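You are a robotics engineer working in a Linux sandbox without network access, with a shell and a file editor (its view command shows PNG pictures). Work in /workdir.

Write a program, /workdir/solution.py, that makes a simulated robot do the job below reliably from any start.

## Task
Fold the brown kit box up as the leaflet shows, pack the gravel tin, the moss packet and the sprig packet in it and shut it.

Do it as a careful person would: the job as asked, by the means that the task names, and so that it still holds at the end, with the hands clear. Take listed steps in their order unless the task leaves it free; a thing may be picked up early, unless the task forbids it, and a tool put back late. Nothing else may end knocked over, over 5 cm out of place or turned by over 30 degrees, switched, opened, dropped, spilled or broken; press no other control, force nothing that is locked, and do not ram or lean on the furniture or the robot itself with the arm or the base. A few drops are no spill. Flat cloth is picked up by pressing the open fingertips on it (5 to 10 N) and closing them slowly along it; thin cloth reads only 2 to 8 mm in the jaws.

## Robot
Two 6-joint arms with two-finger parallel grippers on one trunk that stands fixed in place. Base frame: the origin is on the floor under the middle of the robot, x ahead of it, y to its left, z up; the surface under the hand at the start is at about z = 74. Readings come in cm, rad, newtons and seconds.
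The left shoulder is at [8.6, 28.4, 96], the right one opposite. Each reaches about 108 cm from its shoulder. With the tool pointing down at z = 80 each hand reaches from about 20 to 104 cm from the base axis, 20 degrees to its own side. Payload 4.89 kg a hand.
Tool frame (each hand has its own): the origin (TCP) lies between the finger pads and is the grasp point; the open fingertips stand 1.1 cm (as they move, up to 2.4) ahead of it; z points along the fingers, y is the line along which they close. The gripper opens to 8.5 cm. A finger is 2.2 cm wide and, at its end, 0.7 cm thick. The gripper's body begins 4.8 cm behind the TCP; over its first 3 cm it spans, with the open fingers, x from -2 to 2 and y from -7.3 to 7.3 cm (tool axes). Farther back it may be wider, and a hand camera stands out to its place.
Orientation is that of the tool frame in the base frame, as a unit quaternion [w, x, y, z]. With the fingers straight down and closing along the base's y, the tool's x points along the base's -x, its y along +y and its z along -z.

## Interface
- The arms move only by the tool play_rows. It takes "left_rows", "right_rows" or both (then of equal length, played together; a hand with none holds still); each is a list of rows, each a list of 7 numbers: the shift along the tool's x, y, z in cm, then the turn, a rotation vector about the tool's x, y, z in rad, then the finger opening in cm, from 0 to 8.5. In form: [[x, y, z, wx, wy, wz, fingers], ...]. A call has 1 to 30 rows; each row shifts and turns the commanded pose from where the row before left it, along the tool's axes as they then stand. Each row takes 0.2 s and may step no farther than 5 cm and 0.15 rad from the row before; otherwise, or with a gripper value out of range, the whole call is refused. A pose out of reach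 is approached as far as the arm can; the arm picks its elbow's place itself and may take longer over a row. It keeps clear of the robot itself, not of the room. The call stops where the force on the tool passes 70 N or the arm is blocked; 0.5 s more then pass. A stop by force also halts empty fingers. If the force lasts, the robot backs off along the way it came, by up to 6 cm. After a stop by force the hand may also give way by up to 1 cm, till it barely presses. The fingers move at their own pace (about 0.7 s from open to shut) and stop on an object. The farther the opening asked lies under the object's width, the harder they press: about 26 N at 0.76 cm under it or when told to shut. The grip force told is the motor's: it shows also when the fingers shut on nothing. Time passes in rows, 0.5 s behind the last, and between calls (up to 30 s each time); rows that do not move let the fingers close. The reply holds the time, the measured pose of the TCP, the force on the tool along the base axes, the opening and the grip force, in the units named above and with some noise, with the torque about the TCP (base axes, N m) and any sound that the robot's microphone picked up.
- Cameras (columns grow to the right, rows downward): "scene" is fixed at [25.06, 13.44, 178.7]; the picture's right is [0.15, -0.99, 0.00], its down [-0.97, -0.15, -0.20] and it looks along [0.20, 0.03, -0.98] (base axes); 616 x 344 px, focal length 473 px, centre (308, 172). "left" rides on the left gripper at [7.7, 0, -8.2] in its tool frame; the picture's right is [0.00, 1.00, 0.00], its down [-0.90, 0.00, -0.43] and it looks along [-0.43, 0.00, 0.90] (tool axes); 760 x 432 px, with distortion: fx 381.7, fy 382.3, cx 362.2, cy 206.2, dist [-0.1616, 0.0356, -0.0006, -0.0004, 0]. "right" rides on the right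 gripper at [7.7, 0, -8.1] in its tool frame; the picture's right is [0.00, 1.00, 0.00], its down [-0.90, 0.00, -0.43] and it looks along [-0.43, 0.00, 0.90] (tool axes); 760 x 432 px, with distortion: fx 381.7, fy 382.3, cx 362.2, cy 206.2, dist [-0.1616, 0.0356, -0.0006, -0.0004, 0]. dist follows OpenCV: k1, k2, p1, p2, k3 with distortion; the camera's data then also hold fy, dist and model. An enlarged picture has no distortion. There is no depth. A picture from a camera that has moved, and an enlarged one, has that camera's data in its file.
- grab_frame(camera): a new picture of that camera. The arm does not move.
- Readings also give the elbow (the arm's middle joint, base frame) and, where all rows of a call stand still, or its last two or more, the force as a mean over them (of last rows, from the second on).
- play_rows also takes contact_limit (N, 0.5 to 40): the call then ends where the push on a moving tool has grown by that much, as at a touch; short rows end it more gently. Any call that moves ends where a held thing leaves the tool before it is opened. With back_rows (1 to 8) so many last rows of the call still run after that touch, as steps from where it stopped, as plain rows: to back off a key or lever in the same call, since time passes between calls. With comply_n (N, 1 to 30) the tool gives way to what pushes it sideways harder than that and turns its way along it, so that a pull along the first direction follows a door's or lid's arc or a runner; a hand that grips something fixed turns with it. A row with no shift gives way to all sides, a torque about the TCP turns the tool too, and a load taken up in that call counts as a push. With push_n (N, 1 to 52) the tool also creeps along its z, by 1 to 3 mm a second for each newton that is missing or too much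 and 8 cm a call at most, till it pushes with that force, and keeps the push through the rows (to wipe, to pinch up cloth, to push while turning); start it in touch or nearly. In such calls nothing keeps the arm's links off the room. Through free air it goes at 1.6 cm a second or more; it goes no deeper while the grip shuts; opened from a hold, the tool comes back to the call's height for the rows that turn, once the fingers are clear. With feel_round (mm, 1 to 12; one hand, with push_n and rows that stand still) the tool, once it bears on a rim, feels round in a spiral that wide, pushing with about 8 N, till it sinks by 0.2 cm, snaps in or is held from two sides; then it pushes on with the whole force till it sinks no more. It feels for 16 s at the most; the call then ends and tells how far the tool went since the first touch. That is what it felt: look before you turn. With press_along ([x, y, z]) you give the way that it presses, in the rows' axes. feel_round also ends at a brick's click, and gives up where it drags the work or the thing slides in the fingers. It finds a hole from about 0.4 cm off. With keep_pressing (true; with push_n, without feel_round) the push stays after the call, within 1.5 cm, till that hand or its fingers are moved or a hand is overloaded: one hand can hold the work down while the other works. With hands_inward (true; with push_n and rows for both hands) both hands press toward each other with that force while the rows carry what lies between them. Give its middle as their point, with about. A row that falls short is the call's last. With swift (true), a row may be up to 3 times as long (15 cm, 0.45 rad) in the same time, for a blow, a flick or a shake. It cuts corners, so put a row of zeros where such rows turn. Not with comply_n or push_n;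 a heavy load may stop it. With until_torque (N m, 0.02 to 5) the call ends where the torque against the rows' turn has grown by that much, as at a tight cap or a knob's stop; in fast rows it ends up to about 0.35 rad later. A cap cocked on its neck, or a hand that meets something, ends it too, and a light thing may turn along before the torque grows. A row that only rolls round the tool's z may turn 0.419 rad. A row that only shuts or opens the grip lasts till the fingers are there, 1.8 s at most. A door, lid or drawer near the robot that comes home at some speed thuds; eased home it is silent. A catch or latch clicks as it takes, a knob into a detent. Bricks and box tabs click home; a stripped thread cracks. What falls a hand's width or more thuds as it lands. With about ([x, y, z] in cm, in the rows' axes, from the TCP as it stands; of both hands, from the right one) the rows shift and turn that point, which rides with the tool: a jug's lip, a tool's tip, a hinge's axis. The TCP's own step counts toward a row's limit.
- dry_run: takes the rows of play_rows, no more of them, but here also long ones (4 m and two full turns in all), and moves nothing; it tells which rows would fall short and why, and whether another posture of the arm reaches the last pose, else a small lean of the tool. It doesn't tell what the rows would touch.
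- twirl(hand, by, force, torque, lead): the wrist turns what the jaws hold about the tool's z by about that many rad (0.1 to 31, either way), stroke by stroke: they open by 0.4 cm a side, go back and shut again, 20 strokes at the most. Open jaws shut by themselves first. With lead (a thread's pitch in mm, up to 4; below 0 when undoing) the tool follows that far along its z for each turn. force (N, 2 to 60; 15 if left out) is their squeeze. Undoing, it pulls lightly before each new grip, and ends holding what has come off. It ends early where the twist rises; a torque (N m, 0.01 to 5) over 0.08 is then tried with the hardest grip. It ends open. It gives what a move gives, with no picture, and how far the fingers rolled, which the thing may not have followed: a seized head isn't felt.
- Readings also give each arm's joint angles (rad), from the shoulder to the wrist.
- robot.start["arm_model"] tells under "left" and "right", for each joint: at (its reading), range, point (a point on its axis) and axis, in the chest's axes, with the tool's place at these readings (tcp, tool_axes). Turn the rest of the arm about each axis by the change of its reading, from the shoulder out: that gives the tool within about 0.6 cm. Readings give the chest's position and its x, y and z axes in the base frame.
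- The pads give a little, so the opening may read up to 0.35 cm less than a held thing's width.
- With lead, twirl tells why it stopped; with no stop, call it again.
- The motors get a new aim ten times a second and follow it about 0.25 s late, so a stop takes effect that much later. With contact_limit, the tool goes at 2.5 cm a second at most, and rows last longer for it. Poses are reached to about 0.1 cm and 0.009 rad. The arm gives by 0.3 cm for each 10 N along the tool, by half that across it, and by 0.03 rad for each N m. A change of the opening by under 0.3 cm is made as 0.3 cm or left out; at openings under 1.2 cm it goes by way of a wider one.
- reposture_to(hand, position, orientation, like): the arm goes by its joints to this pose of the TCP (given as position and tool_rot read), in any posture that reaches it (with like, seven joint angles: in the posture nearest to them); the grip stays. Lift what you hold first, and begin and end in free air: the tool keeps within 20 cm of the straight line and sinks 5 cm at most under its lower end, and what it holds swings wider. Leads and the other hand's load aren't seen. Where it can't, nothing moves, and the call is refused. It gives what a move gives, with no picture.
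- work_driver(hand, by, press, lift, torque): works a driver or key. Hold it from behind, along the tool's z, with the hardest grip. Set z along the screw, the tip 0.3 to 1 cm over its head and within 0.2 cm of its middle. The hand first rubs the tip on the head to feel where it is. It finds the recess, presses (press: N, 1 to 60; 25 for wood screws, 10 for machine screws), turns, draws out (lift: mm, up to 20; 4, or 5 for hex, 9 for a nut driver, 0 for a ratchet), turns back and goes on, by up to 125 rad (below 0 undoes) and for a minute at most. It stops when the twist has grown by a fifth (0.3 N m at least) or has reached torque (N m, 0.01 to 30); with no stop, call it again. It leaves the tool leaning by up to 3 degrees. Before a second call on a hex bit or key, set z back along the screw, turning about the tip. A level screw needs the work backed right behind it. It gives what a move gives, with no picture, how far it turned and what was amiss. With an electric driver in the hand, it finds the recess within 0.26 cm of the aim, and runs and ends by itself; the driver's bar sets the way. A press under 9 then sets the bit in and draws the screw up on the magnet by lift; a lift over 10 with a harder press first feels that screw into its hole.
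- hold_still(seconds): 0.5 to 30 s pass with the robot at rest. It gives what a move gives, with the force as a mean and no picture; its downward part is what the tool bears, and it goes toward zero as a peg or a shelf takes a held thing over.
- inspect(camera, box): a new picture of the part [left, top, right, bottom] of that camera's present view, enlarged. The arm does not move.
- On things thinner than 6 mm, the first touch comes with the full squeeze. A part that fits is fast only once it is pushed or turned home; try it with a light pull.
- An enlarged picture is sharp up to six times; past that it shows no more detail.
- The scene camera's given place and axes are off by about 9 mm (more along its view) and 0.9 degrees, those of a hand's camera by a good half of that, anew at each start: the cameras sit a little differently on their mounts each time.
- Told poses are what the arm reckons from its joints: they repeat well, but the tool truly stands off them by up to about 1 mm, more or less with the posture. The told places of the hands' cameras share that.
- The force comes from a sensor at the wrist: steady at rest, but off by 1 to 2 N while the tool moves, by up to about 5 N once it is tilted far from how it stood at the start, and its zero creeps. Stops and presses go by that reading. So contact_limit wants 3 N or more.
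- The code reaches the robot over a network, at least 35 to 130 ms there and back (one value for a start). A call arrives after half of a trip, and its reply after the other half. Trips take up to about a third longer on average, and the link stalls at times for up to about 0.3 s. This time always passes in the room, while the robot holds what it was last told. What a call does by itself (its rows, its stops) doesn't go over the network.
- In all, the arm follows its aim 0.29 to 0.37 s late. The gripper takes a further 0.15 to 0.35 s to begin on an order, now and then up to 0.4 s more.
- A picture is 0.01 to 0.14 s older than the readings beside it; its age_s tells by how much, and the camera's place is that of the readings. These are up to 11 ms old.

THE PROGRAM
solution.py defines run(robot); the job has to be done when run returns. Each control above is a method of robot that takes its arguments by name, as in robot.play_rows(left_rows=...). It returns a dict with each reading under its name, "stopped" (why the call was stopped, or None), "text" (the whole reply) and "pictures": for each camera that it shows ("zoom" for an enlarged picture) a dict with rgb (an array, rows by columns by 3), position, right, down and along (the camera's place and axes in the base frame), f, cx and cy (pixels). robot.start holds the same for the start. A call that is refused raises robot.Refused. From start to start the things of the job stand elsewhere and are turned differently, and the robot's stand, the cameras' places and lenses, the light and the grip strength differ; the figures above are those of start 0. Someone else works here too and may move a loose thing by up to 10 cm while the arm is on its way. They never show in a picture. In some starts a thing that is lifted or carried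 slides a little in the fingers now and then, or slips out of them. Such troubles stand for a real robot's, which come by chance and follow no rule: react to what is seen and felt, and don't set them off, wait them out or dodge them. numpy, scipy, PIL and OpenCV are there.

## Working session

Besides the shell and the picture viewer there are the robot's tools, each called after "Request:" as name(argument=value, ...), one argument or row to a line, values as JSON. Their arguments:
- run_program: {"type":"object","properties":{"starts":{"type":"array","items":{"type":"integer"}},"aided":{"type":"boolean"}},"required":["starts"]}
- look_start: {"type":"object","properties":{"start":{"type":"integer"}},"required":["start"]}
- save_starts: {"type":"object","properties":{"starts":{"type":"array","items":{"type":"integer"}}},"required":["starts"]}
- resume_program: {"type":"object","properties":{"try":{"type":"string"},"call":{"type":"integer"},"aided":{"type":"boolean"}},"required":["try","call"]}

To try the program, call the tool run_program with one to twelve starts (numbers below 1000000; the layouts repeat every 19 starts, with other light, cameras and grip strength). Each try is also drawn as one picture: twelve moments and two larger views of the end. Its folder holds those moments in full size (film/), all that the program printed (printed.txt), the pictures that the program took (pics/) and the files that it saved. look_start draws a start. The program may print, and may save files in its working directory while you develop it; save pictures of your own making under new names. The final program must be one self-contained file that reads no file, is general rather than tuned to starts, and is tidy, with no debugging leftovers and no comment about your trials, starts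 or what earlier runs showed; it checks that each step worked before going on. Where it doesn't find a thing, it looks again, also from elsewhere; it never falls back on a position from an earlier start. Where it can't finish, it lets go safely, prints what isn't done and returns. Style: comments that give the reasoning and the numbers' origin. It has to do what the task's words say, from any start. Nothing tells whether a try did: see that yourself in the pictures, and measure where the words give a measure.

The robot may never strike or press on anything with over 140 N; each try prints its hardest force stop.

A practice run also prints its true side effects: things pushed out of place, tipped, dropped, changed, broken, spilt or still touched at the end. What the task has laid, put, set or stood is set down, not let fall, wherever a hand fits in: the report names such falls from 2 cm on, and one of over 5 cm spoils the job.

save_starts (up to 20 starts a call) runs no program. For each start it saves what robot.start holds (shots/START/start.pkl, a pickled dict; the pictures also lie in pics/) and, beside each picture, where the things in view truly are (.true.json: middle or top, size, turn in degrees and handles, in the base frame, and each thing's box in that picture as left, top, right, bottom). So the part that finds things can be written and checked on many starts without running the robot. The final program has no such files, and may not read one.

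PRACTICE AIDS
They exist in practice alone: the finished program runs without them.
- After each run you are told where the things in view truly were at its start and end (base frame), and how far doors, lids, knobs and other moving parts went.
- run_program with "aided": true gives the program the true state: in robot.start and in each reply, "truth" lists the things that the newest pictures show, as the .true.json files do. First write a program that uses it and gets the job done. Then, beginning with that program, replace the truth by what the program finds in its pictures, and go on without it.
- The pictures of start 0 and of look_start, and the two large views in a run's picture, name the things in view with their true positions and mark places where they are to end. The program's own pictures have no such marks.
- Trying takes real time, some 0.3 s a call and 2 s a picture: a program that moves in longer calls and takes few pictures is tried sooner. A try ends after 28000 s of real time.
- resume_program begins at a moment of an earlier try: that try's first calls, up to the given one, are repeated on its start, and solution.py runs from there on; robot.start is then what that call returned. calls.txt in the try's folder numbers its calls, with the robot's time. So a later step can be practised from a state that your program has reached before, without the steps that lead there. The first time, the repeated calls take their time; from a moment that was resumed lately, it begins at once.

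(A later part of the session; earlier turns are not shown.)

```bash
cd /workdir && cat src/f_job.py
```

```text
# ---------------------------------------------------------------- the job

class Job:
    """The leaflet's steps, each with the looks and checks that go with it."""

    def __init__(self, robot):
        self.arms = Arms(robot)
        self.scene = Scene()
        self.place = None  # where the box is meant to stand for the steps at hand
        self.set_down = set()  # the items that the hand has laid in the box

    # ---- looking

    def tip(self, point, rotation, opening, finger=0):
        return self.scene.box.tip(point, rotation, opening, finger)

    def fingertips(self, hand, finger=0):
        return self.scene.box.from_base(self.arms.fingertips(hand, finger))

    def views(self, *hands):
        return [View(self.arms.picture(hand), hand, self.scene.mounts) for hand in hands]

    def hover(self, poses, hands=HANDS, creases=()):
        """Go to `poses()` and look; if the box is not where it was, follow it and look again."""
        for _ in range(3):
            self.arms.travel(**{hand: pose._replace(position=pose.position + too_close(hand, pose))
                                for hand, pose in poses().items()})
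            if self.scene.fit_box(self.views(*hands), creases) < 1.5:
                return
        raise Trouble("the box keeps moving")

    def overview(self, creases=(), height=28):
        self.hover(lambda: dict(left=self.tip((2, 28, height), tool(Y), 8.5),
                                right=self.tip((2, -14, height), tool(-Y), 8.5)), creases=creases)

    def scan_table(self):
        """Look over the whole table, first toward its near edge and then toward its back."""
        table, views = Frame(0, 0, 0, self.scene.table_z), []
        for y, lean in ((40, 14), (25, -3)):
            self.arms.travel(left=table.tip((38, y, 44), tool(-X, lean), 8.5),
                             right=table.tip((38, y - 52, 44), tool(-X, lean), 8.5))
            views += self.views(*HANDS)
        self.scene.search_box(views)
        return views

    def survey(self):
        views = self.scan_table()
        for name in ITEMS:
            self.scene.find_item(views, name)
        self.scene.measure_room(views)

    def calibrate(self):
        """Views far apart at one heading show a camera's roll, other headings its shift, and
        low ones tell shift from tilt."""
        views = []
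        for left, right in (((0, 38, 26, tool(-X, 15)), (0, 0, 26, tool(-X, 15))),
                            ((0, 0, 26, tool(-X, 15)), (0, -38, 26, tool(-X, 15))),
                            ((0, 28, 26, tool(Y)), (0, -16, 26, tool(-Y))),
                            ((0, 36, 12, tool(Y)), (0, -15, 12, tool(-Y))),
                            ((0, 24, 14, tool(-Y)), (0, -14, 14, tool(Y)))):
            self.arms.travel(left=self.tip(left[:3], left[3], 8.5),
                             right=self.tip(right[:3], right[3], 8.5))
            views += self.views(*HANDS)
        self.scene.calibrate(views)

    # ---- placing the blank

    def work_place(self, y):
        """Square to the robot, at a handy 46 cm if that leaves table beside each side wall.

        A finger needs 16 cm from the middle; 3 cm more are for the errors of seeing and sliding.
        """
        near, far = self.scene.near_edge, self.scene.far_limit
        room = min(19, (far - near) / 2)
        return Frame(np.clip(46, near + room, far - room), y, 0, self.scene.table_z)

    def slide_blank(self, goal):
        """Push the blank over the table under both hands' open pads, set far apart."""
        arms, scene, box = self.arms, self.scene, self.scene.box
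        start, end = vec(box.x, box.y, box.yaw), vec(goal.x, goal.y, goal.yaw)
        # The pads creep over the card by a fifth of their way, and so go that much farther.
        way = [Frame(*(start + part * (end - start)), 0) for part in np.linspace(0, 1.2, 9)]
        paths = {}
        for hand, side, places in (("left", 1, range(28, 7, -4)), ("right", -1, [-15])):
            for y in places:
                spot = vec(3 if hand == "left" else 0, y, 0)
                # The fingers fold along their closing line, so they are dragged across it.
                heading = (way[-1].to_base(spot) - way[0].to_base(spot)) @ way[4].rotation
                heading *= np.sign(heading @ vec(-1, 0.3 * side, 0)) / np.linalg.norm(heading)
                path = [frame.tip(spot, tool(heading), 8.5) for frame in way]
                if not any(too_close(hand, pose).any() for pose in path):
                    break
            self.touch_card(hand, spot[:2], tool(heading), 8.5)
            # The arm gives 0.3 cm to 10 N, so aiming 0.7 cm too low presses with about 20 N.
            paths[hand] = [pose._replace(position=pose.position
                                         + (arms.fingertips(hand)[2] - 0.7) * Z) for pose in path]
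        scene.table_z = np.mean([arms.fingertips(hand)[2] for hand in HANDS]) - CARD
        arms.move(step=0.5, touch=40, **paths)
        arms.move(**{hand: arms.aim[hand]._replace(position=arms.aim[hand].position + 9 * Z)
                     for hand in HANDS})
        scene.box = Frame(*end, scene.table_z)

    def drag_tray(self, goal):
        """Once the front wall is locked, it is a handle."""
        point = vec(0, WALL_MIDDLE, 2.6)
        self.pinch("right", point, tool(-X), 3 * CARD)
        self.arms.go("right", goal.tip(point, tool(-X), 0), step=2)
        self.unpinch("right")
        self.scene.box = goal

    def bring_to_place(self):
        scene, goal = self.scene, self.place
        for _ in range(7):
            # Turned first and carried sideways after, the lid keeps off what stands behind it.
            askew = abs(scene.box.yaw) > 12
            move = self.drag_tray if scene.folds.get("front wall", 0) > 80 else self.slide_blank
            move(self.work_place(min(goal.y, scene.box.y + 4)) if askew else goal)
            self.overview(height=20)
            if scene.box.gap(goal) < 2:
                return
        raise Trouble("the box does not slide")

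    def square_up(self):
        """Bring the blank to where both arms reach all round it, clear of the items."""
        scene = self.scene
        x = self.work_place(0).x
        in_line = [y for name in scene.items for item_x, y, _ in scene.item_outline(name)
                   if abs(item_x - x) < 16]
        self.place = self.work_place(np.clip(max(in_line, default=0) - FRONT_END + 4, 22, 28))
        self.overview(height=20)
        self.bring_to_place()

    # ---- ways of handling card

    def touch_card(self, hand, spot, rotation, opening):
        self.arms.travel(**{hand: self.tip((*spot, 9), rotation, opening)})
        if (self.arms.go(hand, self.tip((*spot, 1.6), rotation, opening), step=0.5, touch=12)
                or not self.arms.go(hand, self.tip((*spot, -0.6), rotation, opening),
                                    step=0.15, touch=4)):
            raise Trouble("the card is not felt where it is seen")

    def hold_down(self, hand, spot, lean, force, opening):
        """Press the card onto the table with both fingertips, leaning out of the way."""
        self.touch_card(hand, spot, tool(np.sign(lean) * Y, 0, lean), opening)
        self.arms.press(hand, force)

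    def crease(self, hand, hinge, outward, length, rotation, angle, opening=8.5):
        """Raise a flat panel with the inner face of one finger and fold it over to `angle`.

        No finger gets under card that lies flat, so the pad is pressed against the panel's cut
        edge and takes it up by friction. Once the panel stays up a little, the finger goes
        under it. After six seconds at `angle` the crease keeps 0.6 of it.
        """
        arms = self.arms
        finger = int(np.sign(rotation[:, 1] @ outward))

        def at(reach, height, lean=5):
            return self.tip(vec(*hinge, height) + reach * outward,
                            turn(np.cross(Z, outward), lean) @ rotation, opening, finger)

        arms.go(hand, [at(length + 0.7, 9), at(length + 0.7, 0.6)])
        arms.go(hand, at(length + 0.7, -0.3), step=0.1, touch=3)
        ground = max(self.fingertips(hand, finger)[2], -0.08)
        unloaded = arms.force(hand)
        # The tip scrapes along the table, or it would ride over the edge. 12 N on the edge
        # lifts the panel and stays under the 18 N at which the held card starts to slide.
        radius = length - 0.5
        arms.go(hand, [at(length + 0.6, ground - 0.15), at(radius, ground - 0.15)], step=0.2)
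        for _ in range(3):
            missing = 12 - (arms.force(hand) - unloaded) @ self.scene.box.rotation @ outward
            if abs(missing) < 1.5:
                break
            radius -= np.clip(missing / 24, -0.4, 0.4)  # arm and pad give 1 cm to 24 N
            arms.go(hand, at(radius, ground - 0.15), step=0.15)
        # The arc tightens as the crease's resistance builds up, which it does over 25 degrees.
        arc = [(radius - np.interp(a, (0, 25), (0, 0.2)), a) for a in np.linspace(3, 70, 24)]
        arms.go(hand, [at(r * cos(a), ground + r * sin(a)) for r, a in arc], step=0.5)
        arms.go(hand, [at(length * cos(70) + 0.8, length * sin(70) + 0.3),
                       at(length + 0.5, length * sin(70)), at(length + 0.5, 0.9)], step=1.5)
        radius, face = length - 1.1, CARD / 2
        up = [at(length * cos(a) + face * sin(a), max(0.9, length * sin(a) - 1.1))
              for a in np.arange(30, 91, 7.5)]
        over = [at(radius * cos(a) + face * sin(a), face + radius * sin(a) - face * cos(a),
                   np.interp(a, (90, 160), (5, 10))) for a in np.linspace(90, angle, 9)]
        arms.go(hand, up + over[1:], step=1)
        arms.wait(6)
        arms.go(hand, over[-2::-1] + [at(1.5, length - 1), at(1.5, 9)], step=1.5)

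    def fold_ear(self, hand, sx, sy, lean, end):
        """Sweep an ear in to the angle `end` with the shut fingers, round its side wall.

        At 3 cm over the table the knuckles pass above the wall, which leans out 0.7 cm there.
        """
        hinge, rotation = vec(sx * (HALF_X + 0.7), sy * EAR_HINGE, 3), tool(sy * Y, lean)
        corners = vec(*[(1.1 * u, half * v, -back) for u in (1, -1) for v in (1, -1)
                        for half, back in ((0.7, 0), (1.25, 0.6), (1.25, 2.3 / cos(lean)))])

        def at(angle, gap=0.0, lift=0.0):
            along = vec(-sx * sin(angle), sy * cos(angle), 0)
            outer = vec(sx * cos(angle), sy * sin(angle), 0)
            return self.tip(hinge + touching(corners @ rotation.T, along, outer, 4.2)
                            + gap * outer + lift * Z, rotation, 0)

        self.arms.go(hand, [at(0, 1.5, 7), at(0, 1.5)])
        self.arms.go(hand, [at(a) for a in np.linspace(0, end, 19)], step=1)
        self.arms.wait(6)
        self.arms.go(hand, [at(a) for a in np.linspace(end, 70, 6)] + [at(70, 0.3, 7)], step=2)

    def pinch(self, hand, point, rotation, thickness):
        """Take a standing wall between the pads."""
        arms = self.arms
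        arms.travel(**{hand: self.tip(point - 9 * rotation[:, 2], rotation, 3)})
        if arms.go(hand, self.tip(point, rotation, 3), step=0.5, touch=8):
            raise Trouble("a finger has landed on the wall it was to take")
        arms.go(hand, [self.tip(point, rotation, 0)] * 4)
        self.check_pinch(hand, thickness)

    def check_pinch(self, hand, thickness):
        if not thickness - 0.2 < self.arms.width(hand) < thickness + 0.4:
            raise Trouble("the wall is not between the fingers")

    def unpinch(self, hand, distance=9):
        self.arms.grip(hand, 3)
        self.arms.sync(hand)
        self.arms.shift(hand, -distance * self.arms.aim[hand].rotation[:, 2])

    def rocked(self, point, rotation, pivot, angle):
        """The pose of a hand that pinches the box at `point` and tips it about an edge along x."""
        tipped = turn(X, angle)
        return self.tip(pivot + tipped @ (point - pivot), tipped @ rotation, 0)

    # ---- the leaflet's steps

    def look_from_front(self, creases=()):
        self.arms.travel(right=self.tip((0, -18, 16), tool(-Y), 8.5))
        if self.scene.fit_box(self.views("right"), creases) > 2.5:
            raise Trouble("the box has slid from under the holding hand")

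    def look_from_back(self, creases=(), y=42):
        self.arms.travel(left=self.tip((0, y, 17), tool(Y), 8.5))
        self.scene.fit_box(self.views("left"), creases)

    def hold_floor(self):
        """Have the left hand hold the floor down, unless it does so already."""
        if self.fingertips("left")[2] > 1.5:
            self.hover(lambda: dict(left=self.tip((0, 6, 14), tool(Y, 0, 30), 3.5),
                                    right=self.tip((0, -22, 18), tool(-Y), 8.5)), hands=["right"])
            self.hold_down("left", (0, 4), 30, 50, 3.5)

    def fold_until(self, name, least, expected, fold, look):
        """Fold a panel and look at it, until it stays at `least` degrees or more."""
        for _ in range(3):
            if self.scene.folds.get(name, 0) < least:
                fold()
                self.scene.folds[name] = expected
                look([name])
        if self.scene.folds[name] < least:
            raise Trouble(f"the {name} does not stay folded")

    def raise_sides(self):
        """Step 2. The ears stop a side wall at 137 degrees, so it comes back to about 77."""
        self.hold_floor()
        for side, sx in SIDES.items():
            fold = partial(self.crease, "right", (sx * HALF_X, -4), sx * X, WALL, tool(-Y), 137)
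            self.fold_until(f"{side} side", 66, 75, fold, self.look_from_front)

    def fold_front_ears(self):
        """Step 3, in front. From 146 degrees an ear comes back to 80, clear of the front wall."""
        self.hold_floor()
        for side, sx in SIDES.items():
            fold = partial(self.fold_ear, "right", sx, -1, 0, 146)
            self.fold_until(f"{side} front ear", 70, 80, fold, self.look_from_front)
        self.arms.ease_off("left", 12 * Z)

    def fold_back_ears(self):
        """Step 3, at the back. These ears must stand square, or they keep the back wall open.

        At the near ear the left wrist leans away from its own arm.
        """
        self.hover(lambda: dict(left=self.tip((0, 30, 18), tool(Y), 8.5),
                                right=self.tip((0, -4, 14), tool(-Y, 0, -30), 6)), hands=["left"])
        self.hold_down("right", (0, -2), -30, 30, 6)
        for side, sx in SIDES.items():
            fold = partial(self.fold_ear, "left", sx, 1, 0 if sx > 0 else 20, 160)
            self.fold_until(f"{side} back ear", 75, 88, fold, partial(self.look_from_back, y=30))
        self.arms.ease_off("right", 12 * Z)

    def bend_front_wall_over(self, grip_point, holder):
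        """Get under the flat front end and lead it up and over, till the inner wall lies level."""
        arms, slanted = self.arms, tool(-X, 0, -30)

        def tipped(angles):
            return [self.rocked(grip_point, holder, vec(0, HALF_Y, 0), -a) for a in angles]
< truncated lines 294-450 >
...n scene.items:
            x, y = scene.items[name].x, scene.items[name].y
            places = [(x, y, 14), (x - 4, y, 28)] + places
        while places:
            x, y, height = places.pop(0)
            pose = table.tip((x, y, height), tool(-X), 8.5)
            self.arms.travel(right=pose._replace(position=pose.position + too_close("right", pose)))
            views = self.views("right")
            if name in [other for other in ITEMS if scene.find_item(views, other)]:
                found = scene.items[name]
                if height < 20 and np.hypot(found.x - x, found.y - y) < 3:
                    return
                if (looks := looks + 1) < 4:
                    places.insert(0, (found.x, found.y, 14))
        raise Trouble(f"the {name} is nowhere to be seen")

    def best_grip(self, name, shift=(0, 0)):
        """The freest grip across an item, were it moved by `shift`: clearance, frame, opening."""
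        scene, item, (length, width, _) = self.scene, self.scene.items[name], ITEMS[name]
        grips = []
        for yaw in (0, 30, -30, 60, -60, 90) if length == width else [item.yaw]:
            for opening in (width + 2.5, width + 1.3):
                frame = Frame(item.x + shift[0], item.y + shift[1], yaw, scene.table_z)
                # The fingers' backs, and the links that stand out 3.5 cm over their tips.
                hand = [(x, sign * (opening / 2 + y), z) for x in (-1.3, 0, 1.3) for sign in (1, -1)
                        for y, z in ((0, 0.8), (0.6, 0.8), (1.25, 1.4), (1.65, 4.3), (2.05, 4.3))]
                grips.append((min(scene.clearance(frame.to_base(hand), name), 0.5), frame, opening))
        return max(grips, key=lambda grip: grip[0])

    def nudge(self, name):
        """Draw an item clear of its neighbours with the fingertips on its top."""
        arms, scene, item = self.arms, self.scene, self.scene.items[name]
        low, high = scene.near_edge + 6, scene.far_limit - 6

        def merit(shift):
            way = [scene.item_outline(name) + part * shift for part in (0.3, 0.6, 1)]
            if (not min(low, item.x) <= item.x + shift[0] <= max(high, item.x)
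                    or scene.clearance(np.concatenate(way), name) < -0.1):
                return -9
            return self.best_grip(name, shift)[0]

        shift = max((length * vec(cos(a), sin(a), 0) for length in (2, 4, 6)
                     for a in range(0, 360, 30)), key=merit)
        rotation = tool(shift / np.linalg.norm(shift) * (-1 if shift[0] > 0 else 1))
        table, top = Frame(item.x, item.y, 0, scene.table_z), 0.5 * shift / np.linalg.norm(shift)
        arms.travel(right=table.tip(top + 9 * Z, rotation, 0))
        arms.go("right", table.tip(top + 1.5 * Z, rotation, 0), step=0.3, touch=4)
        # The pads creep over it by a fifth of their way.
        arms.shift("right", -0.15 * Z)
        arms.shift("right", 1.2 * shift, step=0.4, touch=12)
        arms.shift("right", 9 * Z)

    def pack_item(self, name):
        arms, spot = self.arms, ITEMS[name].spot
        _, frame, opening = self.best_grip(name)
        # Close to the robot, the wrist leans away from its own arm.
        shift = too_close("right", frame.tip((0, 0, 0.8), tool(-X), opening)) @ frame.rotation
        rotation = tool(-X, *np.degrees(shift[:2] / 26))
        floor = CARD * self.in_box(name)
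        arms.travel(right=frame.tip((0, 0, 8), rotation, opening))
        if arms.go("right", frame.tip((0, 0, floor + 0.8), rotation, opening), step=0.5, touch=5):
            raise Trouble(f"a finger has landed on something beside the {name}")
        arms.grip("right", 0)
        width = arms.width("right")

        def carry(frame, points, **options):
            poses = [frame.tip(point, rotation, width)._replace(opening=0) for point in points]
            arms.go("right", poses, carrying=True, **options)
            if arms.width("right") < max(1.5, width - 0.5):
                raise Trouble(f"the {name} is not between the fingers")

        # It is carried low, just over the other items, and raised only to cross the wall.
        carry(frame, [(0, 0, floor + 0.8)])
        x, y, _ = self.fingertips("right")
        way = [(x, y, 4), (spot[0], -17, 4), (spot[0], -17, 8)] if y < -17 else [(x, y, 8)]
        carry(self.scene.box, way + [(*spot, 8), (*spot, 4)], step=3)
        carry(self.scene.box, [(*spot, 0.6 + CARD)], step=0.4, touch=4)
        self.set_down.add(name)
        self.scene.items[name] = Frame(*self.scene.box.to_base((*spot, 0))[:2], self.scene.box.yaw,
                                       self.scene.table_z)
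        arms.grip("right", min(width + 1.1, 8.5))
        arms.shift("right", 9 * Z)

    def pack(self):
        """The item with the most room for the fingers goes first.

        One that has merely fallen into the box goes before all: it is taken up and laid properly.
        """
        attempts = dict.fromkeys(ITEMS, 0)

        def urgency(name):
            clearance = self.best_grip(name)[0] if name in self.scene.items else -9
            return 20 * self.in_box(name) + clearance - attempts[name]

        while True:
            waiting = [name for name in ITEMS if not self.in_box(name)
                       or name not in self.set_down and attempts[name] < 5]
            if not waiting:
                return
            name = max(waiting, key=urgency)
            attempts[name] += 1
            if attempts[name] > 6:
                raise Trouble(f"the {name} does not get into the box")
            self.set_down.discard(name)
            self.overview()
            self.look_for(name)
            try:
                if self.best_grip(name)[0] < 0 and attempts[name] % 2 or attempts[name] == 4:
                    self.nudge(name)
                    self.look_for(name)
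                self.pack_item(name)
            except self.arms.hitches as trouble:
                print(f"Trying again: {trouble}")
                self.let_go()
            self.look_for(name)

    def draw_tray_over(self):
        """To where the items lay, so that the left arm reaches round the lid."""
        self.place = self.work_place(-8)
        self.overview()
        if self.scene.box.gap(self.place) > 2:
            self.bring_to_place()

    def fold_wings_and_flap(self):
        """Step 8, with the lid laid on the table for it.

        The wings must stand square to pass inside the side walls. The flap is left at about 63
        degrees: it then springs against the front wall and keeps the lid shut.
        """
        self.arms.travel(left=self.tip((0, 46, 22), tool(Y), 8.5))
        self.hold_down("right", (0, 19.5), -25, 50, 5)
        self.scene.folds.update({"back wall": 0, "lid": 0})
        self.look_from_back()
        fold = partial(self.crease, "left", (0, FLAP_HINGE), Y, FLAP_END - FLAP_HINGE, tool(-X),
                       110, opening=3)
        self.fold_until("flap", 45, 62, fold, self.look_from_back)
        self.scene.folds["flap"] = 62  # from behind, its outline is the same at 115 degrees
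        for side, sx in SIDES.items():
            fold = partial(self.crease, "left", (sx * WING_HINGE, 28), sx * X,
                           WING_END - WING_HINGE, tool(Y), 160)
            self.fold_until(f"{side} wing", 75, 92, fold, self.look_from_back)
        self.arms.ease_off("right", 12 * Z)

    def behind(self, hinge, reach, angle):
        """The left hand's shut fingers on the outside of a panel that stands at `angle`."""
        pusher = tool(Y, 0, 45)
        along, outer = vec(0, cos(angle), sin(angle)), vec(0, sin(angle), -cos(angle))
        corners = np.outer((1.1, -1.1), pusher[:, 0])
        return self.tip(hinge + touching(corners, along, outer, reach), pusher, 0)

    def stand_lid_up(self):
        """Tip the tray forward to get a finger under the lid's end, and lead the lid up."""
        arms, pusher, point = self.arms, tool(Y, 0, 45), vec(0, WALL_MIDDLE, 2.4)

        def tipped(angles):
            return [self.rocked(point, tool(-X), vec(0, -HALF_Y - CARD / 2, 0), a) for a in angles]

        def under_end(angles):
            return [self.tip(BACK_CREASE + 23.75 * vec(0, cos(a), sin(a)) + pusher @ (1.1, 0, 2.5),
                             pusher, 0) for a in angles]

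        self.pinch("right", point, tool(-X), 3 * CARD)
        arms.travel(left=self.tip((0, 40, 10), pusher, 0))
        arms.go("left", self.tip((0, 37, 2), pusher, 0))
        arms.go("right", tipped(range(2, 13, 2)), step=0.5)
        arms.go("left", under_end([9]), step=1)
        arms.move(left=under_end((10, 14, 18)), right=tipped((8, 4, 0)), step=1)
        arms.go("left", under_end(range(22, 47, 4))
                + [self.behind(BACK_CREASE, 21, a) for a in range(50, 96, 5)], step=2)
        arms.go("left", [self.behind(LID_CREASE, reach, 98) for reach in (14, 12, 10)], step=1.5)
        self.unpinch("right", 5)

    def lean_lid_over(self):
        """Bend the lid's own crease to 65 degrees, while the right hand holds the front wall."""
        arms, holder = self.arms, tool(-Y, 0, -40)
        arms.go("right", [self.tip((0, y, z), holder, 0) for y, z in ((-11, 8), (-8.5, 7))])
        if not arms.go("right", self.tip((0, -8.5, 5), holder, 0), step=0.15, touch=3):
            raise Trouble("the front wall is not felt where it is seen")
        arms.press("right", 10)
        arms.go("left", [self.behind(LID_CREASE, 10, a) for a in range(100, 141, 5)], step=1.5)
        arms.wait(3)
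        arms.ease_off("right", 0.6 * Z)
        arms.go("right", self.tip((0, -22, 14), holder, 0))
        arms.go("left", [self.behind(LID_CREASE, reach, a)
                         for a, reach in ((145, 9.3), (150, 8.6), (155, 8))], step=1.5)
        arms.wait(3)

    def tuck_flap(self):
        """The right hand straddles the lid's front corner, which it bends in and leads down."""
        arms, backstop = self.arms, tool(Y, 0, 30)

        def astride(gape, out, hinge_y):
            along, outer = vec(0, -cos(gape), sin(gape)), vec(0, sin(gape), cos(gape))
            reach = FLAP_HINGE - LID_HINGE + out - 7 * cos(22)
            return self.tip(vec(0, hinge_y, LID_CREASE[2]) + reach * along + CARD / 2 * outer,
                            tool(-X, 0, gape - 22), 7, 1)

        arms.go("right", [self.tip((0, -16, 22), tool(-X), 7), astride(40, 3, HALF_Y)])
        arms.go("right", [astride(gape, 3, HALF_Y) for gape in (35, 30, 24)], step=1.5)
        arms.go("left", [self.tip((0, 7, 14), tool(Y, 0, 45), 0)]
                + [self.tip(point, backstop, 8.5) for point in ((0, 16, 12), (0, 14, 1))])
        arms.go("left", self.tip((0, 11.15, 1), backstop, 8.5), step=1)
        arms.go("right", [astride(24, out, 10.35) for out in (1.5, 0.5, -0.5)]
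                + [astride(gape, -0.5, 10.35) for gape in (20, 16, 13, 10)], step=0.5)
        arms.go("right", [astride(gape, 2.5, 10.65) for gape in (10, 6, 3, 0, -1)], step=0.5)
        arms.wait(3)
        arms.shift("right", 10 * Z)
        arms.go("left", [self.tip((0, 15, 3), backstop, 8.5), self.tip((0, 30, 20), backstop, 8.5)])

    def lid_gape(self):
        self.overview(["back wall", "lid"])
        return 180 - self.scene.folds["back wall"] - self.scene.folds["lid"]

    def shut(self):
        """Step 9."""
        folds, gape = self.scene.folds, self.lid_gape()
        if gape > 140:
            self.stand_lid_up()
        elif gape > 12:
            self.arms.travel(left=self.tip((0, 32, 18), tool(Y, 0, 45), 0),
                             right=self.tip((0, -22, 14), tool(-Y, 0, -40), 0))
        if gape > 12:
            folds.update({"back wall": 75, "lid": 50})  # if it springs open
            self.lean_lid_over()
            self.tuck_flap()
            folds.update({"back wall": 88, "lid": 92, "flap": 88})
            gape = self.lid_gape()
        if gape < 12:
            self.press_wall_top()
            gape = self.lid_gape()
        if gape > 4 or folds["back wall"] < 80:
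            raise Trouble("the lid stands open")

    # ---- carrying on after trouble

    def let_go(self):
        """Set down what hangs in the fingers, open them and draw both hands back and up."""
        arms, hitches = self.arms, self.arms.hitches
        arms.wait(1)  # fingers that have lost their load take that long to shut
        for hand in ("right", "left"):
            height = arms.fingertips(hand)[2] - self.scene.table_z
            with suppress(*hitches):
                if arms.width(hand) > arms.aim[hand].opening + 1.5 and height > 1.5:
                    arms.shift(hand, (1 - height) * Z, step=0.4, touch=4)
            if height < 24:
                with suppress(*hitches):
                    arms.grip(hand, min(max(arms.width(hand) + 1.5, 3), 8.5))
                    arms.ease_off(hand, -8 * arms.aim[hand].rotation[:, 2])
                with suppress(*hitches):
                    arms.shift(hand, max(0, self.scene.table_z + 26 - arms.fingertips(hand)[2]) * Z)

    def find_box_again(self):
        """After trouble the box may have moved and its loose panels may stand otherwise."""
        folds = self.scene.folds
        loose = ["front wall", "wall top", "inner wall"] if folds.get("front wall", 0) < 80 else [
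            "back wall", "lid"]
        try:
            self.overview(loose)
        except Trouble:
            self.scan_table()
            self.overview(loose)
        if self.scene.box.gap(self.place) > 5:
            self.bring_to_place()

    def work(self, steps):
        """Each step has four attempts."""
        for index, step in enumerate(steps):
            for attempt in range(4):
                try:
                    if attempt and self.place is not None:
                        self.find_box_again()
                    step()
                    break
                except self.arms.hitches as trouble:
                    print(f"Trouble in {step.__name__}: {trouble}")
                    self.let_go()
            else:
                print("Not done:", ", ".join(left.__name__ for left in steps[index:]))
                return
        print("The box is folded, packed and shut.")


def touching(corners, along, outer, reach):
    """Where fingertips must be, from a hinge, to touch a panel `reach` cm along its outer face.

    `corners` are the fingers' corners as seen from the tips. The contact passes smoothly from
    one corner to the next as the panel turns.
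    """
    depth = -corners @ outer
    weights = np.exp(4 * (depth - depth.max()))
    contact = weights @ corners / weights.sum()
    return (reach - contact @ along) * along + (CARD / 2 + depth.max()) * outer


def run(robot):
    job = Job(robot)
    job.work([job.survey, job.square_up, job.calibrate, job.raise_sides, job.fold_front_ears,
              job.fold_back_ears, job.roll_front_wall, job.raise_back_wall, job.pack,
              job.draw_tray_over, job.fold_wings_and_flap, job.shut])
```

```bash
cd /workdir && sed -n 288,455p src/f_job.py
```

```text
    def bend_front_wall_over(self, grip_point, holder):
        """Get under the flat front end and lead it up and over, till the inner wall lies level."""
        arms, slanted = self.arms, tool(-X, 0, -30)

        def tipped(angles):
            return [self.rocked(grip_point, holder, vec(0, HALF_Y, 0), -a) for a in angles]

        def raising(angle):
            along, outer = vec(0, -cos(angle), sin(angle)), vec(0, -sin(angle), -cos(angle))
            return self.tip(vec(-1, -HALF_Y, CARD / 2) + 9.7 * along + CARD / 2 * outer
                            - 0.8 * slanted[:, 1], slanted, 0)

        def rolling(angle):
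            rotation = tool(-X, 0, np.interp(angle, (0, 90), (-30, 0)))
            along, outer = vec(0, sin(angle), cos(angle)), vec(0, -cos(angle), sin(angle))
            hinge = vec(-1, -HALF_Y + 0.67 * sin(angle / 2), 5.46 + 0.67 * cos(angle / 2))
            corners = vec(*[(0, half * v, -back) for v in (1, -1)
                            for half, back in ((0.7, 0), (1.25, 0.6))])
            return self.tip(hinge + touching(corners @ rotation.T, along, outer, 3.5), rotation, 0)

        # Tipping the tray back by 9 degrees lifts the front end 4.8 cm: room for a finger.
        arms.go("left", tipped((3, 6, 9)), step=0.5)
        arms.go("right", [self.tip((-1, y, z), slanted, 0)
                          for y, z in ((-24, 6), (-21.5, 1.6), (-20.3, 0.8))], step=1.5)
        arms.go("left", tipped((6, 3, 0)), step=0.3)
        arms.press("left", 15)
        arms.go("right", [raising(a) for a in range(15, 91, 5)]
                + [rolling(a) for a in range(5, 81, 5)], step=1)
        # The wall would spring out if let go, so the inner finger keeps it down while the hand
        # opens and the outer finger goes behind the front wall.
        arms.go("right", self.tip((-1, -5.6, 6), tool(-X), 0), step=0.4)
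        for opening in (1.4, 2.8, 4.3):
            arms.go("right", self.tip((-1, -6, 6), tool(-X), opening, 1), step=0.3)

    def hook_front_wall(self):
        """The same for a wall that has been rolled before and has sprung out again.

        The outer finger pushes the front wall up, and the inner one comes down on the inner wall.
        """
        arms, slanted = self.arms, tool(-X, 0, -45)
        arms.press("left", 15)
        up = [vec(-1, -HALF_Y - 4.5 * cos(a) - 0.2, 4.5 * sin(a)) for a in range(30, 91, 10)]
        arms.go("right", self.tip(up[0] - 7 * slanted[:, 2], slanted, 8.5, -1))
        arms.go("right", [self.tip(point, slanted, 8.5, -1) for point in up], step=1)
        for opening in (7, 5.5, 4.3):
            arms.go("right", self.tip(up[-1], slanted, opening, -1), step=0.5)
        arms.go("right", [self.tip(up[-1], tool(-X, 0, -22), 4.3, -1),
                          self.tip((-1, -6, 6), tool(-X), 4.3, 1)], step=0.5)

    def lock_front_wall(self):
        """Roll the level inner wall down between the right hand's fingers and seat its tabs."""
        arms, clicks = self.arms, self.arms.clicks

        def at(y, z, opening, finger=0):
            return self.tip((-1, y, z), tool(-X), opening, finger)

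        # The near ear has been swept along and props the inner wall. Each time the wall is eased,
        # the ear springs half of the way back.
        for height in (5, 6.2) * 4:
            arms.go("right", at(-6.05, height, 4.3, 1), step=0.4)
        arms.go("right", at(-6.05, 1.9, 4.3, 1), step=0.4)
        for opening, height in ((3, 1.5), (2, 1.6)):
            arms.go("right", at(-10, height, opening, -1), step=0.3)
        # The tabs drag on the floor unless the hand rises a little as it shuts.
        for height in (1.9, 2.2, 2.5, 2.8):
            arms.go("right", [at(-9.15, height, 0)] * 3, step=0.15)
            if arms.width("right") < 1.25:
                break
        self.check_pinch("right", 3 * CARD)
        # The pads, sliding down the pinched wall at about 33 N, draw the tabs into the slots.
        for _ in range(4):
            arms.grip("right", 1.6)
            arms.go("right", [at(WALL_MIDDLE, 3.4, 1.6)] + [at(WALL_MIDDLE, 3.4, 0)] * 4, step=0.5)
            arms.go("right", at(WALL_MIDDLE - 0.15, 0.4, 0), step=0.15)
            arms.go("right", at(WALL_MIDDLE, 1.5, 0))
            if arms.clicks >= clicks + 2:
                break
        arms.grip("right", 4)
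        arms.go("right", at(WALL_MIDDLE, 8, 4))
        self.press_wall_top()
        if arms.clicks < clicks + 2:
            raise Trouble("the tabs have not clicked into their slots")

    def press_wall_top(self):
        """Seat the inner wall fully: 30 N on its upper crease, long enough for that to set."""
        above, on, below = (self.tip((-1, -8.9, RIM + z), tool(-X), 0) for z in (4, 0.6, -1.5))
        self.arms.go("right", [above] * 4 + [on])
        self.arms.go("right", below, step=0.1, touch=38)
        self.arms.wait(4)
        self.arms.go("right", above)

    def roll_front_wall(self):
        """Steps 4 to 6: the front wall up, over the ears, and its tabs into the floor's slots.

        The far side is held upright all the while, or the front wall would slip between the two
        splayed sides.
        """
        arms, folds = self.arms, self.scene.folds
        holder, grip_point = tool(Y, 0, 30), vec(HALF_X, 2, 2.3)
        self.hover(lambda: dict(left=self.tip((9.9, 4, 12), holder, 4),
                                right=self.tip((0, -22, 18), tool(-Y), 8.5)), hands=["right"])
        arms.travel(right=self.tip((-1, -25, 12), tool(-X, 0, -30), 0))
        arms.go("left", self.tip((9.9, 2, 8), holder, 4))
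        if arms.go("left", self.tip((9.9, 2, 2.3), holder, 4), step=0.5, touch=8):
            raise Trouble("a finger has landed on the far side")
        arms.go("left", [self.tip(grip_point, holder, 2.5)] + [self.tip(grip_point, holder, 0)] * 4)
        self.check_pinch("left", CARD)
        if folds.get("wall top", 0) + folds.get("inner wall", 0) < 55:
            self.bend_front_wall_over(grip_point, holder)
        else:
            self.hook_front_wall()
        folds.update({"front wall": 50, "wall top": 45, "inner wall": 55})  # if it springs out
        self.lock_front_wall()
        self.unpinch("left")
        folds.update(dict.fromkeys(["far side", "near side", "far front ear", "near front ear",
                                    "front wall", "wall top", "inner wall"], 90))

    def raise_back_wall(self):
        """Step 7. Pushing on the lid would bend the lid's own crease instead, so the lid stays
        on the table and the tray is stood up over the back wall's crease and let down again.

        The left hand keeps the crease on the table. The half newton metre that it takes would
        turn the card between the pads, so the right hand pushes from under the floor.
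        """
        arms, point, rotation = self.arms, vec(HALF_X, 7.2, 1.9), tool(Y, 0, -45)
        lifter = tool(-X, 0, -40)

        def rocking(angles):
            return [self.rocked(point - 0.1 * Z, rotation, vec(0, HALF_Y, 0.05), -a) for a in angles]

        def lifting(angles):
            # The floor's front edge lies on the finger's flank at first, later on its tip.
            return [self.tip(vec(-3, HALF_Y, 0) + turn(X, -a)
                             @ (0, -17.4, -np.interp(a, (20, 35, 50, 90), (2.6, 1.85, 1.25, 0.6))),
                             lifter, 0) for a in angles]

        self.overview()
        aside = self.tip((-3, -36, 16), lifter, 0)
        arms.travel(right=aside)
        self.pinch("left", point, rotation, CARD)
        arms.go("left", rocking(range(0, 21, 5)), step=0.5)
        arms.go("right", self.tip((-3, -14, 5), lifter, 0))
        arms.go("right", [self.tip((-3, y, 1.1), lifter, 0) for y in (-11.5, -9)] + lifting([20]),
                step=1)
        arms.move(left=rocking(range(20, 93, 4)), right=lifting(range(20, 93, 4)), step=1.5)
        arms.wait(6)
        arms.go("right", [self.tip((-3, -12, 22), lifter, 0), aside])
        arms.go("left", rocking(range(90, -1, -5)), step=0.5)
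        self.unpinch("left")
        self.scene.folds.update({"back wall": 30, "lid": 0})
        self.overview(["back wall", "lid"])
        if self.scene.folds["back wall"] < 17:
            raise Trouble("the back wall has not kept its crease")

    def in_box(self, name):
        return name in self.scene.items and np.abs(
            self.scene.box.from_base(self.scene.item_outline(name))[:, :2]).max() < HALF_Y

    def look_for(self, name):
        """Look where the item was seen last; then from higher up, and then all over the table."""
        scene, table, looks = self.scene, Frame(0, 0, 0, self.scene.table_z), 0
        places = [(45, 0, 40), (45, -25, 40), (65, -25, 40), (65, 0, 40), (45, 22, 40)]
        if name in scene.items:
            x, y = scene.items[name].x, scene.items[name].y
            places = [(x, y, 14), (x - 4, y, 28)] + places
        while places:
            x, y, height = places.pop(0)
            pose = table.tip((x, y, height), tool(-X), 8.5)
```

```bash
cd /workdir && cat src/a_head.py src/b_arms.py src/c_shapes.py
```

```text
"""Fold the brown kit box as the leaflet shows, pack the three things in it and shut it.

Lengths are cm, forces N and angles degrees unless a name says otherwise.

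The box frame has its origin on the table under the middle of the box's floor, y toward the
lid and z up. Once the blank is squared up, x points away from the robot and y to its left.
"""

import re
from collections import namedtuple
from contextlib import suppress
from functools import partial

import cv2
import numpy as np
from scipy.optimize import least_squares
from scipy.spatial.transform import Rotation

X, Y, Z = np.eye(3)
HANDS = ("left", "right")


class Trouble(Exception):
    """A move or a step did not go as planned."""


# ---------------------------------------------------------------- geometry

Pose = namedtuple("Pose", "position rotation opening")


def vec(*values):
    return np.array(values, float)


def cos(degrees):
    return np.cos(np.radians(degrees))


def sin(degrees):
    return np.sin(np.radians(degrees))


def turn(axis, degrees):
    return Rotation.from_rotvec(np.radians(degrees) * np.asarray(axis, float)).as_matrix()


def tool(camera, lean_x=0.0, lean_y=0.0):
    """Fingers down, the camera on the side `camera`, the wrist leaning toward +x and +y.

    The camera is never put on the +x side, where the wrist joint runs out of travel.
    """
    upright = np.column_stack([camera, np.cross(-Z, camera), -Z])
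    return turn(vec(-lean_y, lean_x, 0), 1) @ upright


def tip_ahead(opening):
    """How far the fingertips stand ahead of the TCP: 1.1 cm open, 2.35 cm shut.

    Each finger swings on a 5.7 cm link, so its tip follows an arc between the two.
    """
    return 1.09 + 0.92 * (np.sqrt(5.705**2 - (opening / 2 - 0.5) ** 2) - 4.3)


class Frame:
    """A level frame on the table top."""

    def __init__(self, x, y, yaw, table_z):
        self.x, self.y, self.yaw, self.table_z = x, y, yaw, table_z
        self.origin = vec(x, y, table_z)
        self.rotation = turn(Z, yaw)

    def to_base(self, points):
        return np.asarray(points, float) @ self.rotation.T + self.origin

    def from_base(self, points):
        return (np.asarray(points, float) - self.origin) @ self.rotation

    def tip(self, point, rotation, opening, finger=0):
        """The pose that puts the fingertips at `point`.

        With finger = +1 or -1 it is the inner edge of the finger on that side of the tool's y.
        """
        rotation = self.rotation @ rotation
        reach = vec(0, finger * opening / 2, tip_ahead(opening))
        return Pose(self.to_base(point) - rotation @ reach, rotation, opening)

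    def gap(self, other):
        """How far the frames differ at the worst, 20 cm from the middle (the box's size)."""
        return (np.hypot(self.x - other.x, self.y - other.y)
                + 20 * abs(np.radians(self.yaw - other.yaw)))


# ---------------------------------------------------------------- arms

def too_close(hand, pose):
    """The level shift that the wrist lacks to be clear of its own arm's base; mostly none.

    The wrist, 24.2 cm behind the TCP, has to stay 28.5 cm from the first joint's axis.
    """
    wrist = pose.position - 24.2 * pose.rotation[:, 2]
    outward = (wrist - vec(6, 42 if hand == "left" else -42, 0)) * (1, 1, 0)
    radius = np.linalg.norm(outward)
    return max(0, 30 - radius) * outward / radius


class Arms:
    """Moves the hands along absolute poses; the robot itself takes only relative rows."""

    ROWS_PER_CALL = 30
    TURN_PER_ROW = 0.13  # rad; a row may turn 0.15

    def __init__(self, robot):
        self.robot = robot
        self.hitches = (Trouble, robot.Refused)
        self.reply = robot.start
        self.clicks = 0
        self.aim = {hand: self.measured(hand) for hand in HANDS}

    def measured(self, hand):
        w, x, y, z = self.reply[hand + "_tool_rot"]
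        return Pose(vec(*self.reply[hand + "_position"]),
                    Rotation.from_quat([x, y, z, w]).as_matrix(),
                    float(np.clip(self.width(hand), 0, 8.5)))

    def width(self, hand):
        return self.reply[hand + "_grip_width"]

    def force(self, hand):
        return vec(*self.reply[hand + "_wrist_force"])

    def fingertips(self, hand, finger=0):
        position, rotation, opening = self.measured(hand)
        return position + rotation @ vec(0, finger * opening / 2, tip_ahead(opening))

    def sync(self, hand):
        """Take the measured pose for the commanded one: true after a stop, and in free air."""
        self.aim[hand] = self.measured(hand)._replace(opening=self.aim[hand].opening)

    def note(self, reply):
        self.reply = reply
        for line in reply["text"].splitlines():
            if line.startswith("heard"):
                self.clicks += line.count("click")

    def wait(self, seconds=0.5):
        self.note(self.robot.hold_still(seconds=seconds))

    def picture(self, hand):
        return self.robot.grab_frame(camera=hand)["pictures"][hand]

    def cut_into_rows(self, paths, step):
        """One pose per row and hand; the hands pass their n-th waypoints together."""
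        last = {hand: self.aim[hand] for hand in paths}
        poses = {hand: [] for hand in paths}
        for index in range(max(map(len, paths.values()))):
            goal = {hand: path[min(index, len(path) - 1)] for hand, path in paths.items()}
            shift = {hand: goal[hand].position - last[hand].position for hand in paths}
            twist = {hand: Rotation.from_matrix(last[hand].rotation.T @ goal[hand].rotation)
                     .as_rotvec() for hand in paths}
            count = int(np.ceil(max(1, *(np.linalg.norm(s) / step for s in shift.values()),
                                    *(np.linalg.norm(t) / self.TURN_PER_ROW
                                      for t in twist.values()))))
            for hand in paths:
                poses[hand] += [
                    Pose(last[hand].position + part * shift[hand],
                         last[hand].rotation @ Rotation.from_rotvec(part * twist[hand]).as_matrix(),
                         goal[hand].opening)
                    for part in np.arange(1, count + 1) / count]
            last = goal
        return poses

    def rows(self, hand, poses):
        rows, last = [], self.aim[hand]
        for pose in poses:
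            shift = last.rotation.T @ (pose.position - last.position)
            twist = Rotation.from_matrix(last.rotation.T @ pose.rotation).as_rotvec()
            rows.append([float(value) for value in (*shift, *twist, pose.opening)])
            last = pose
        return rows

    def move(self, step=4.0, touch=None, carrying=False, **paths):
        """Follow a pose or a list of poses with one hand or both, `step` cm a row.

        With `touch` (N) the move ends at a contact of that force, and tells whether it did.
        Card that leaves the pads also stops a call, as a thing lost; unless the hand is
        `carrying` something, that is harmless and the path goes on.
        """
        paths = {hand: [path] if isinstance(path, Pose) else list(path)
                 for hand, path in paths.items()}
        poses = self.cut_into_rows(paths, step)
        options = {} if touch is None else {"contact_limit": touch}
        for _ in range(40):
            chunk = {hand: poses[hand][:self.ROWS_PER_CALL] for hand in poses}
            rows = {hand + "_rows": self.rows(hand, chunk[hand]) for hand in chunk}
            self.note(self.robot.play_rows(**rows, **options))
            stopped = self.reply["stopped"]
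            short = re.search(r".*out of reach.*", self.reply["text"])
            in_row = re.search(r"row (\d+)", stopped or "")
            done = int(in_row.group(1)) - 1 if in_row else self.ROWS_PER_CALL - 1
            for hand in chunk:
                self.aim[hand] = chunk[hand][min(done, len(chunk[hand]) - 1)]
                if stopped or short:
                    self.sync(hand)
            if short:
                raise Trouble(short.group(0))
            if not stopped:
                poses = {hand: poses[hand][self.ROWS_PER_CALL:] for hand in poses}
                if not any(poses.values()):
                    return False
            elif touch is not None and "as much as was asked" in stopped:
                return True
            elif "left the tool" in stopped and not carrying:
                poses = self.cut_into_rows({hand: poses[hand][done:] for hand in poses}, 4.5)
            else:
                raise Trouble(stopped)
        raise Trouble("the arm keeps stopping")

    def go(self, hand, path, **options):
        return self.move(**{hand: path}, **options)

    def travel(self, **goals):
        """Go through free air and come to rest there, which clears the aims of old errors.

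        A half turn is made with the camera passing the robot's side.
        """
        paths = {}
        for hand, goal in goals.items():
            start, paths[hand] = self.aim[hand], [goal]
            bearings = [np.degrees(np.arctan2(pose.rotation[1, 0], pose.rotation[0, 0])) % 360
                        for pose in (start, goal)]
            if np.ptp(bearings) > 150:
                paths[hand].insert(0, Pose((start.position + goal.position) / 2,
                                           turn(Z, np.mean(bearings)) @ tool(X), goal.opening))
        self.move(**paths)
        self.wait()
        for hand in goals:
            self.sync(hand)

    def grip(self, hand, opening):
        self.go(hand, [self.aim[hand]._replace(opening=opening)] * 2)

    def shift(self, hand, offset, **options):
        aim = self.aim[hand]
        return self.go(hand, aim._replace(position=aim.position + offset), **options)

    def press(self, hand, force):
        """Push straight down with `force` and keep it up while the other hand works."""
        _, rotation, opening = self.aim[hand]
        self.note(self.robot.play_rows(
            **{hand + "_rows": [[0, 0, 0, 0, 0, 0, float(opening)]] * 5}, push_n=force,
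            keep_pressing=True, press_along=[float(value) for value in rotation.T @ -Z]))
        self.sync(hand)

    def ease_off(self, hand, offset):
        """Back away by `offset` from a press, which left the aim deeper than it is known."""
        self.shift(hand, offset)
        self.sync(hand)


# ---------------------------------------------------------------- shapes

# Measures of the kit's blank, in the box frame. The hinges lie in the middle of the card.
CARD = 0.3
HALF_X, HALF_Y = 9.15, 9.65  # the floor
WALL = 5.3
EAR_HINGE = 9.35
FRONT_END = -20.9  # the tips of the inner wall's tabs
LID_HINGE, FLAP_HINGE, FLAP_END = 14.95, 33.25, 37.7
WING_HINGE, WING_END = 8.67, 13.25
RIM = WALL + CARD  # the walls' tops over the table
WALL_MIDDLE = -9.32  # the rolled front wall is three layers thick
BACK_CREASE, LID_CREASE = vec(0, HALF_Y, CARD / 2), vec(0, HALF_Y, CARD / 2 + WALL)  # box shut
SIDES = {"far": 1, "near": -1}
ENDS = {"front": -1, "back": 1}

Panel = namedtuple("Panel", "parent hinge outward outline")


def mirrored(*half):
    return [(sign * x, y) for x, y in half for sign in (1, -1)]


def list_panels():
    """The panels, each after the one it hangs on; all outlines are convex."""
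    panels = {
        "floor": Panel(None, (0, 0), Y, mirrored((HALF_X, -HALF_Y), (HALF_X, HALF_Y))),
        "front wall": Panel("floor", (0, -HALF_Y), -Y, mirrored((9.15, -HALF_Y), (9.15, -14.96))),
        "wall top": Panel("front wall", (0, -14.96), -Y, mirrored((8.9, -14.96), (8.9, -15.63))),
        "inner wall": Panel("wall top", (0, -15.63), -Y, mirrored((8.9, -15.63), (8.6, -20.6))),
        "back wall": Panel("floor", (0, HALF_Y), Y, mirrored((9.15, HALF_Y), (9.15, LID_HINGE))),
        "lid": Panel("back wall", (0, LID_HINGE), Y,
                     mirrored((WING_HINGE, LID_HINGE), (WING_HINGE, FLAP_HINGE))),
        "flap": Panel("lid", (0, FLAP_HINGE), Y, mirrored((8.2, FLAP_HINGE), (7.2, FLAP_END))),
    }
    top = HALF_X + WALL
    wing = [(WING_HINGE, 15.6), (10.3, 16.15), (11.5, 17.35), (12.5, 18.9), (WING_END, 20.7),
            (WING_END, 30.95), (WING_HINGE, 32.8)]
    ear = [(9.4, EAR_HINGE), (14.3, EAR_HINGE), (14.3, 13.4), (13.3, 15.25), (9.4, 15.25)]
    for side, sx in SIDES.items():
        panels[f"{side} side"] = Panel("floor", (sx * HALF_X, 0), sx * X, [
            (sx * x, sy * EAR_HINGE) for x in (HALF_X, top) for sy in (1, -1)])
        for end, sy in ENDS.items():
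            panels[f"{side} {end} ear"] = Panel(f"{side} side", (0, sy * EAR_HINGE), sy * Y,
                                                [(sx * x, sy * y) for x, y in ear])
        panels[f"{side} tab"] = Panel("inner wall", (0, -20.6), -Y, [
            (sx * x, y) for x in (3.4, 6.8) for y in (-20.6, FRONT_END)])
        panels[f"{side} wing"] = Panel("lid", (sx * WING_HINGE, 0), sx * X,
                                       [(sx * x, y) for x, y in wing])
    return panels


PANELS = list_panels()


def prism(outline, height):
    return np.array([(x, y, z) for z in (0, height) for x, y in outline], float)


def box_solids(folds):
    """The corners of every panel in the box frame, with the creases bent by `folds`."""
    placed, solids = {None: (np.eye(3), np.zeros(3))}, []
    for name, panel in PANELS.items():
        rotation, offset = placed[panel.parent]
        if folds.get(name):
            hinge = vec(*panel.hinge, CARD / 2)
            bend = turn(np.cross(panel.outward, Z), folds[name])
            rotation, offset = rotation @ bend, offset + rotation @ (hinge - bend @ hinge)
        placed[name] = rotation, offset
        solids.append(prism(panel.outline, CARD) @ rotation.T + offset)
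    return solids


# The things to pack: length along their own x, width, and where they go in the box.
Item = namedtuple("Item", "length width spot")
ITEM_HEIGHT = 2.0
ITEMS = {
    "moss packet": Item(7.5, 4.5, (-3.2, -2.8)),
    "sprig packet": Item(8.5, 4.0, (0.0, 4.0)),
    "gravel tin": Item(5.3, 5.3, (4.4, -2.8)),
}


def item_solid(name):
    length, width, _ = ITEMS[name]
    if length == width:
        outline = [(width / 2 * cos(a), width / 2 * sin(a)) for a in range(0, 360, 20)]
    else:
        outline = mirrored((length / 2, -width / 2), (length / 2, width / 2))
    return prism(outline, ITEM_HEIGHT)
```

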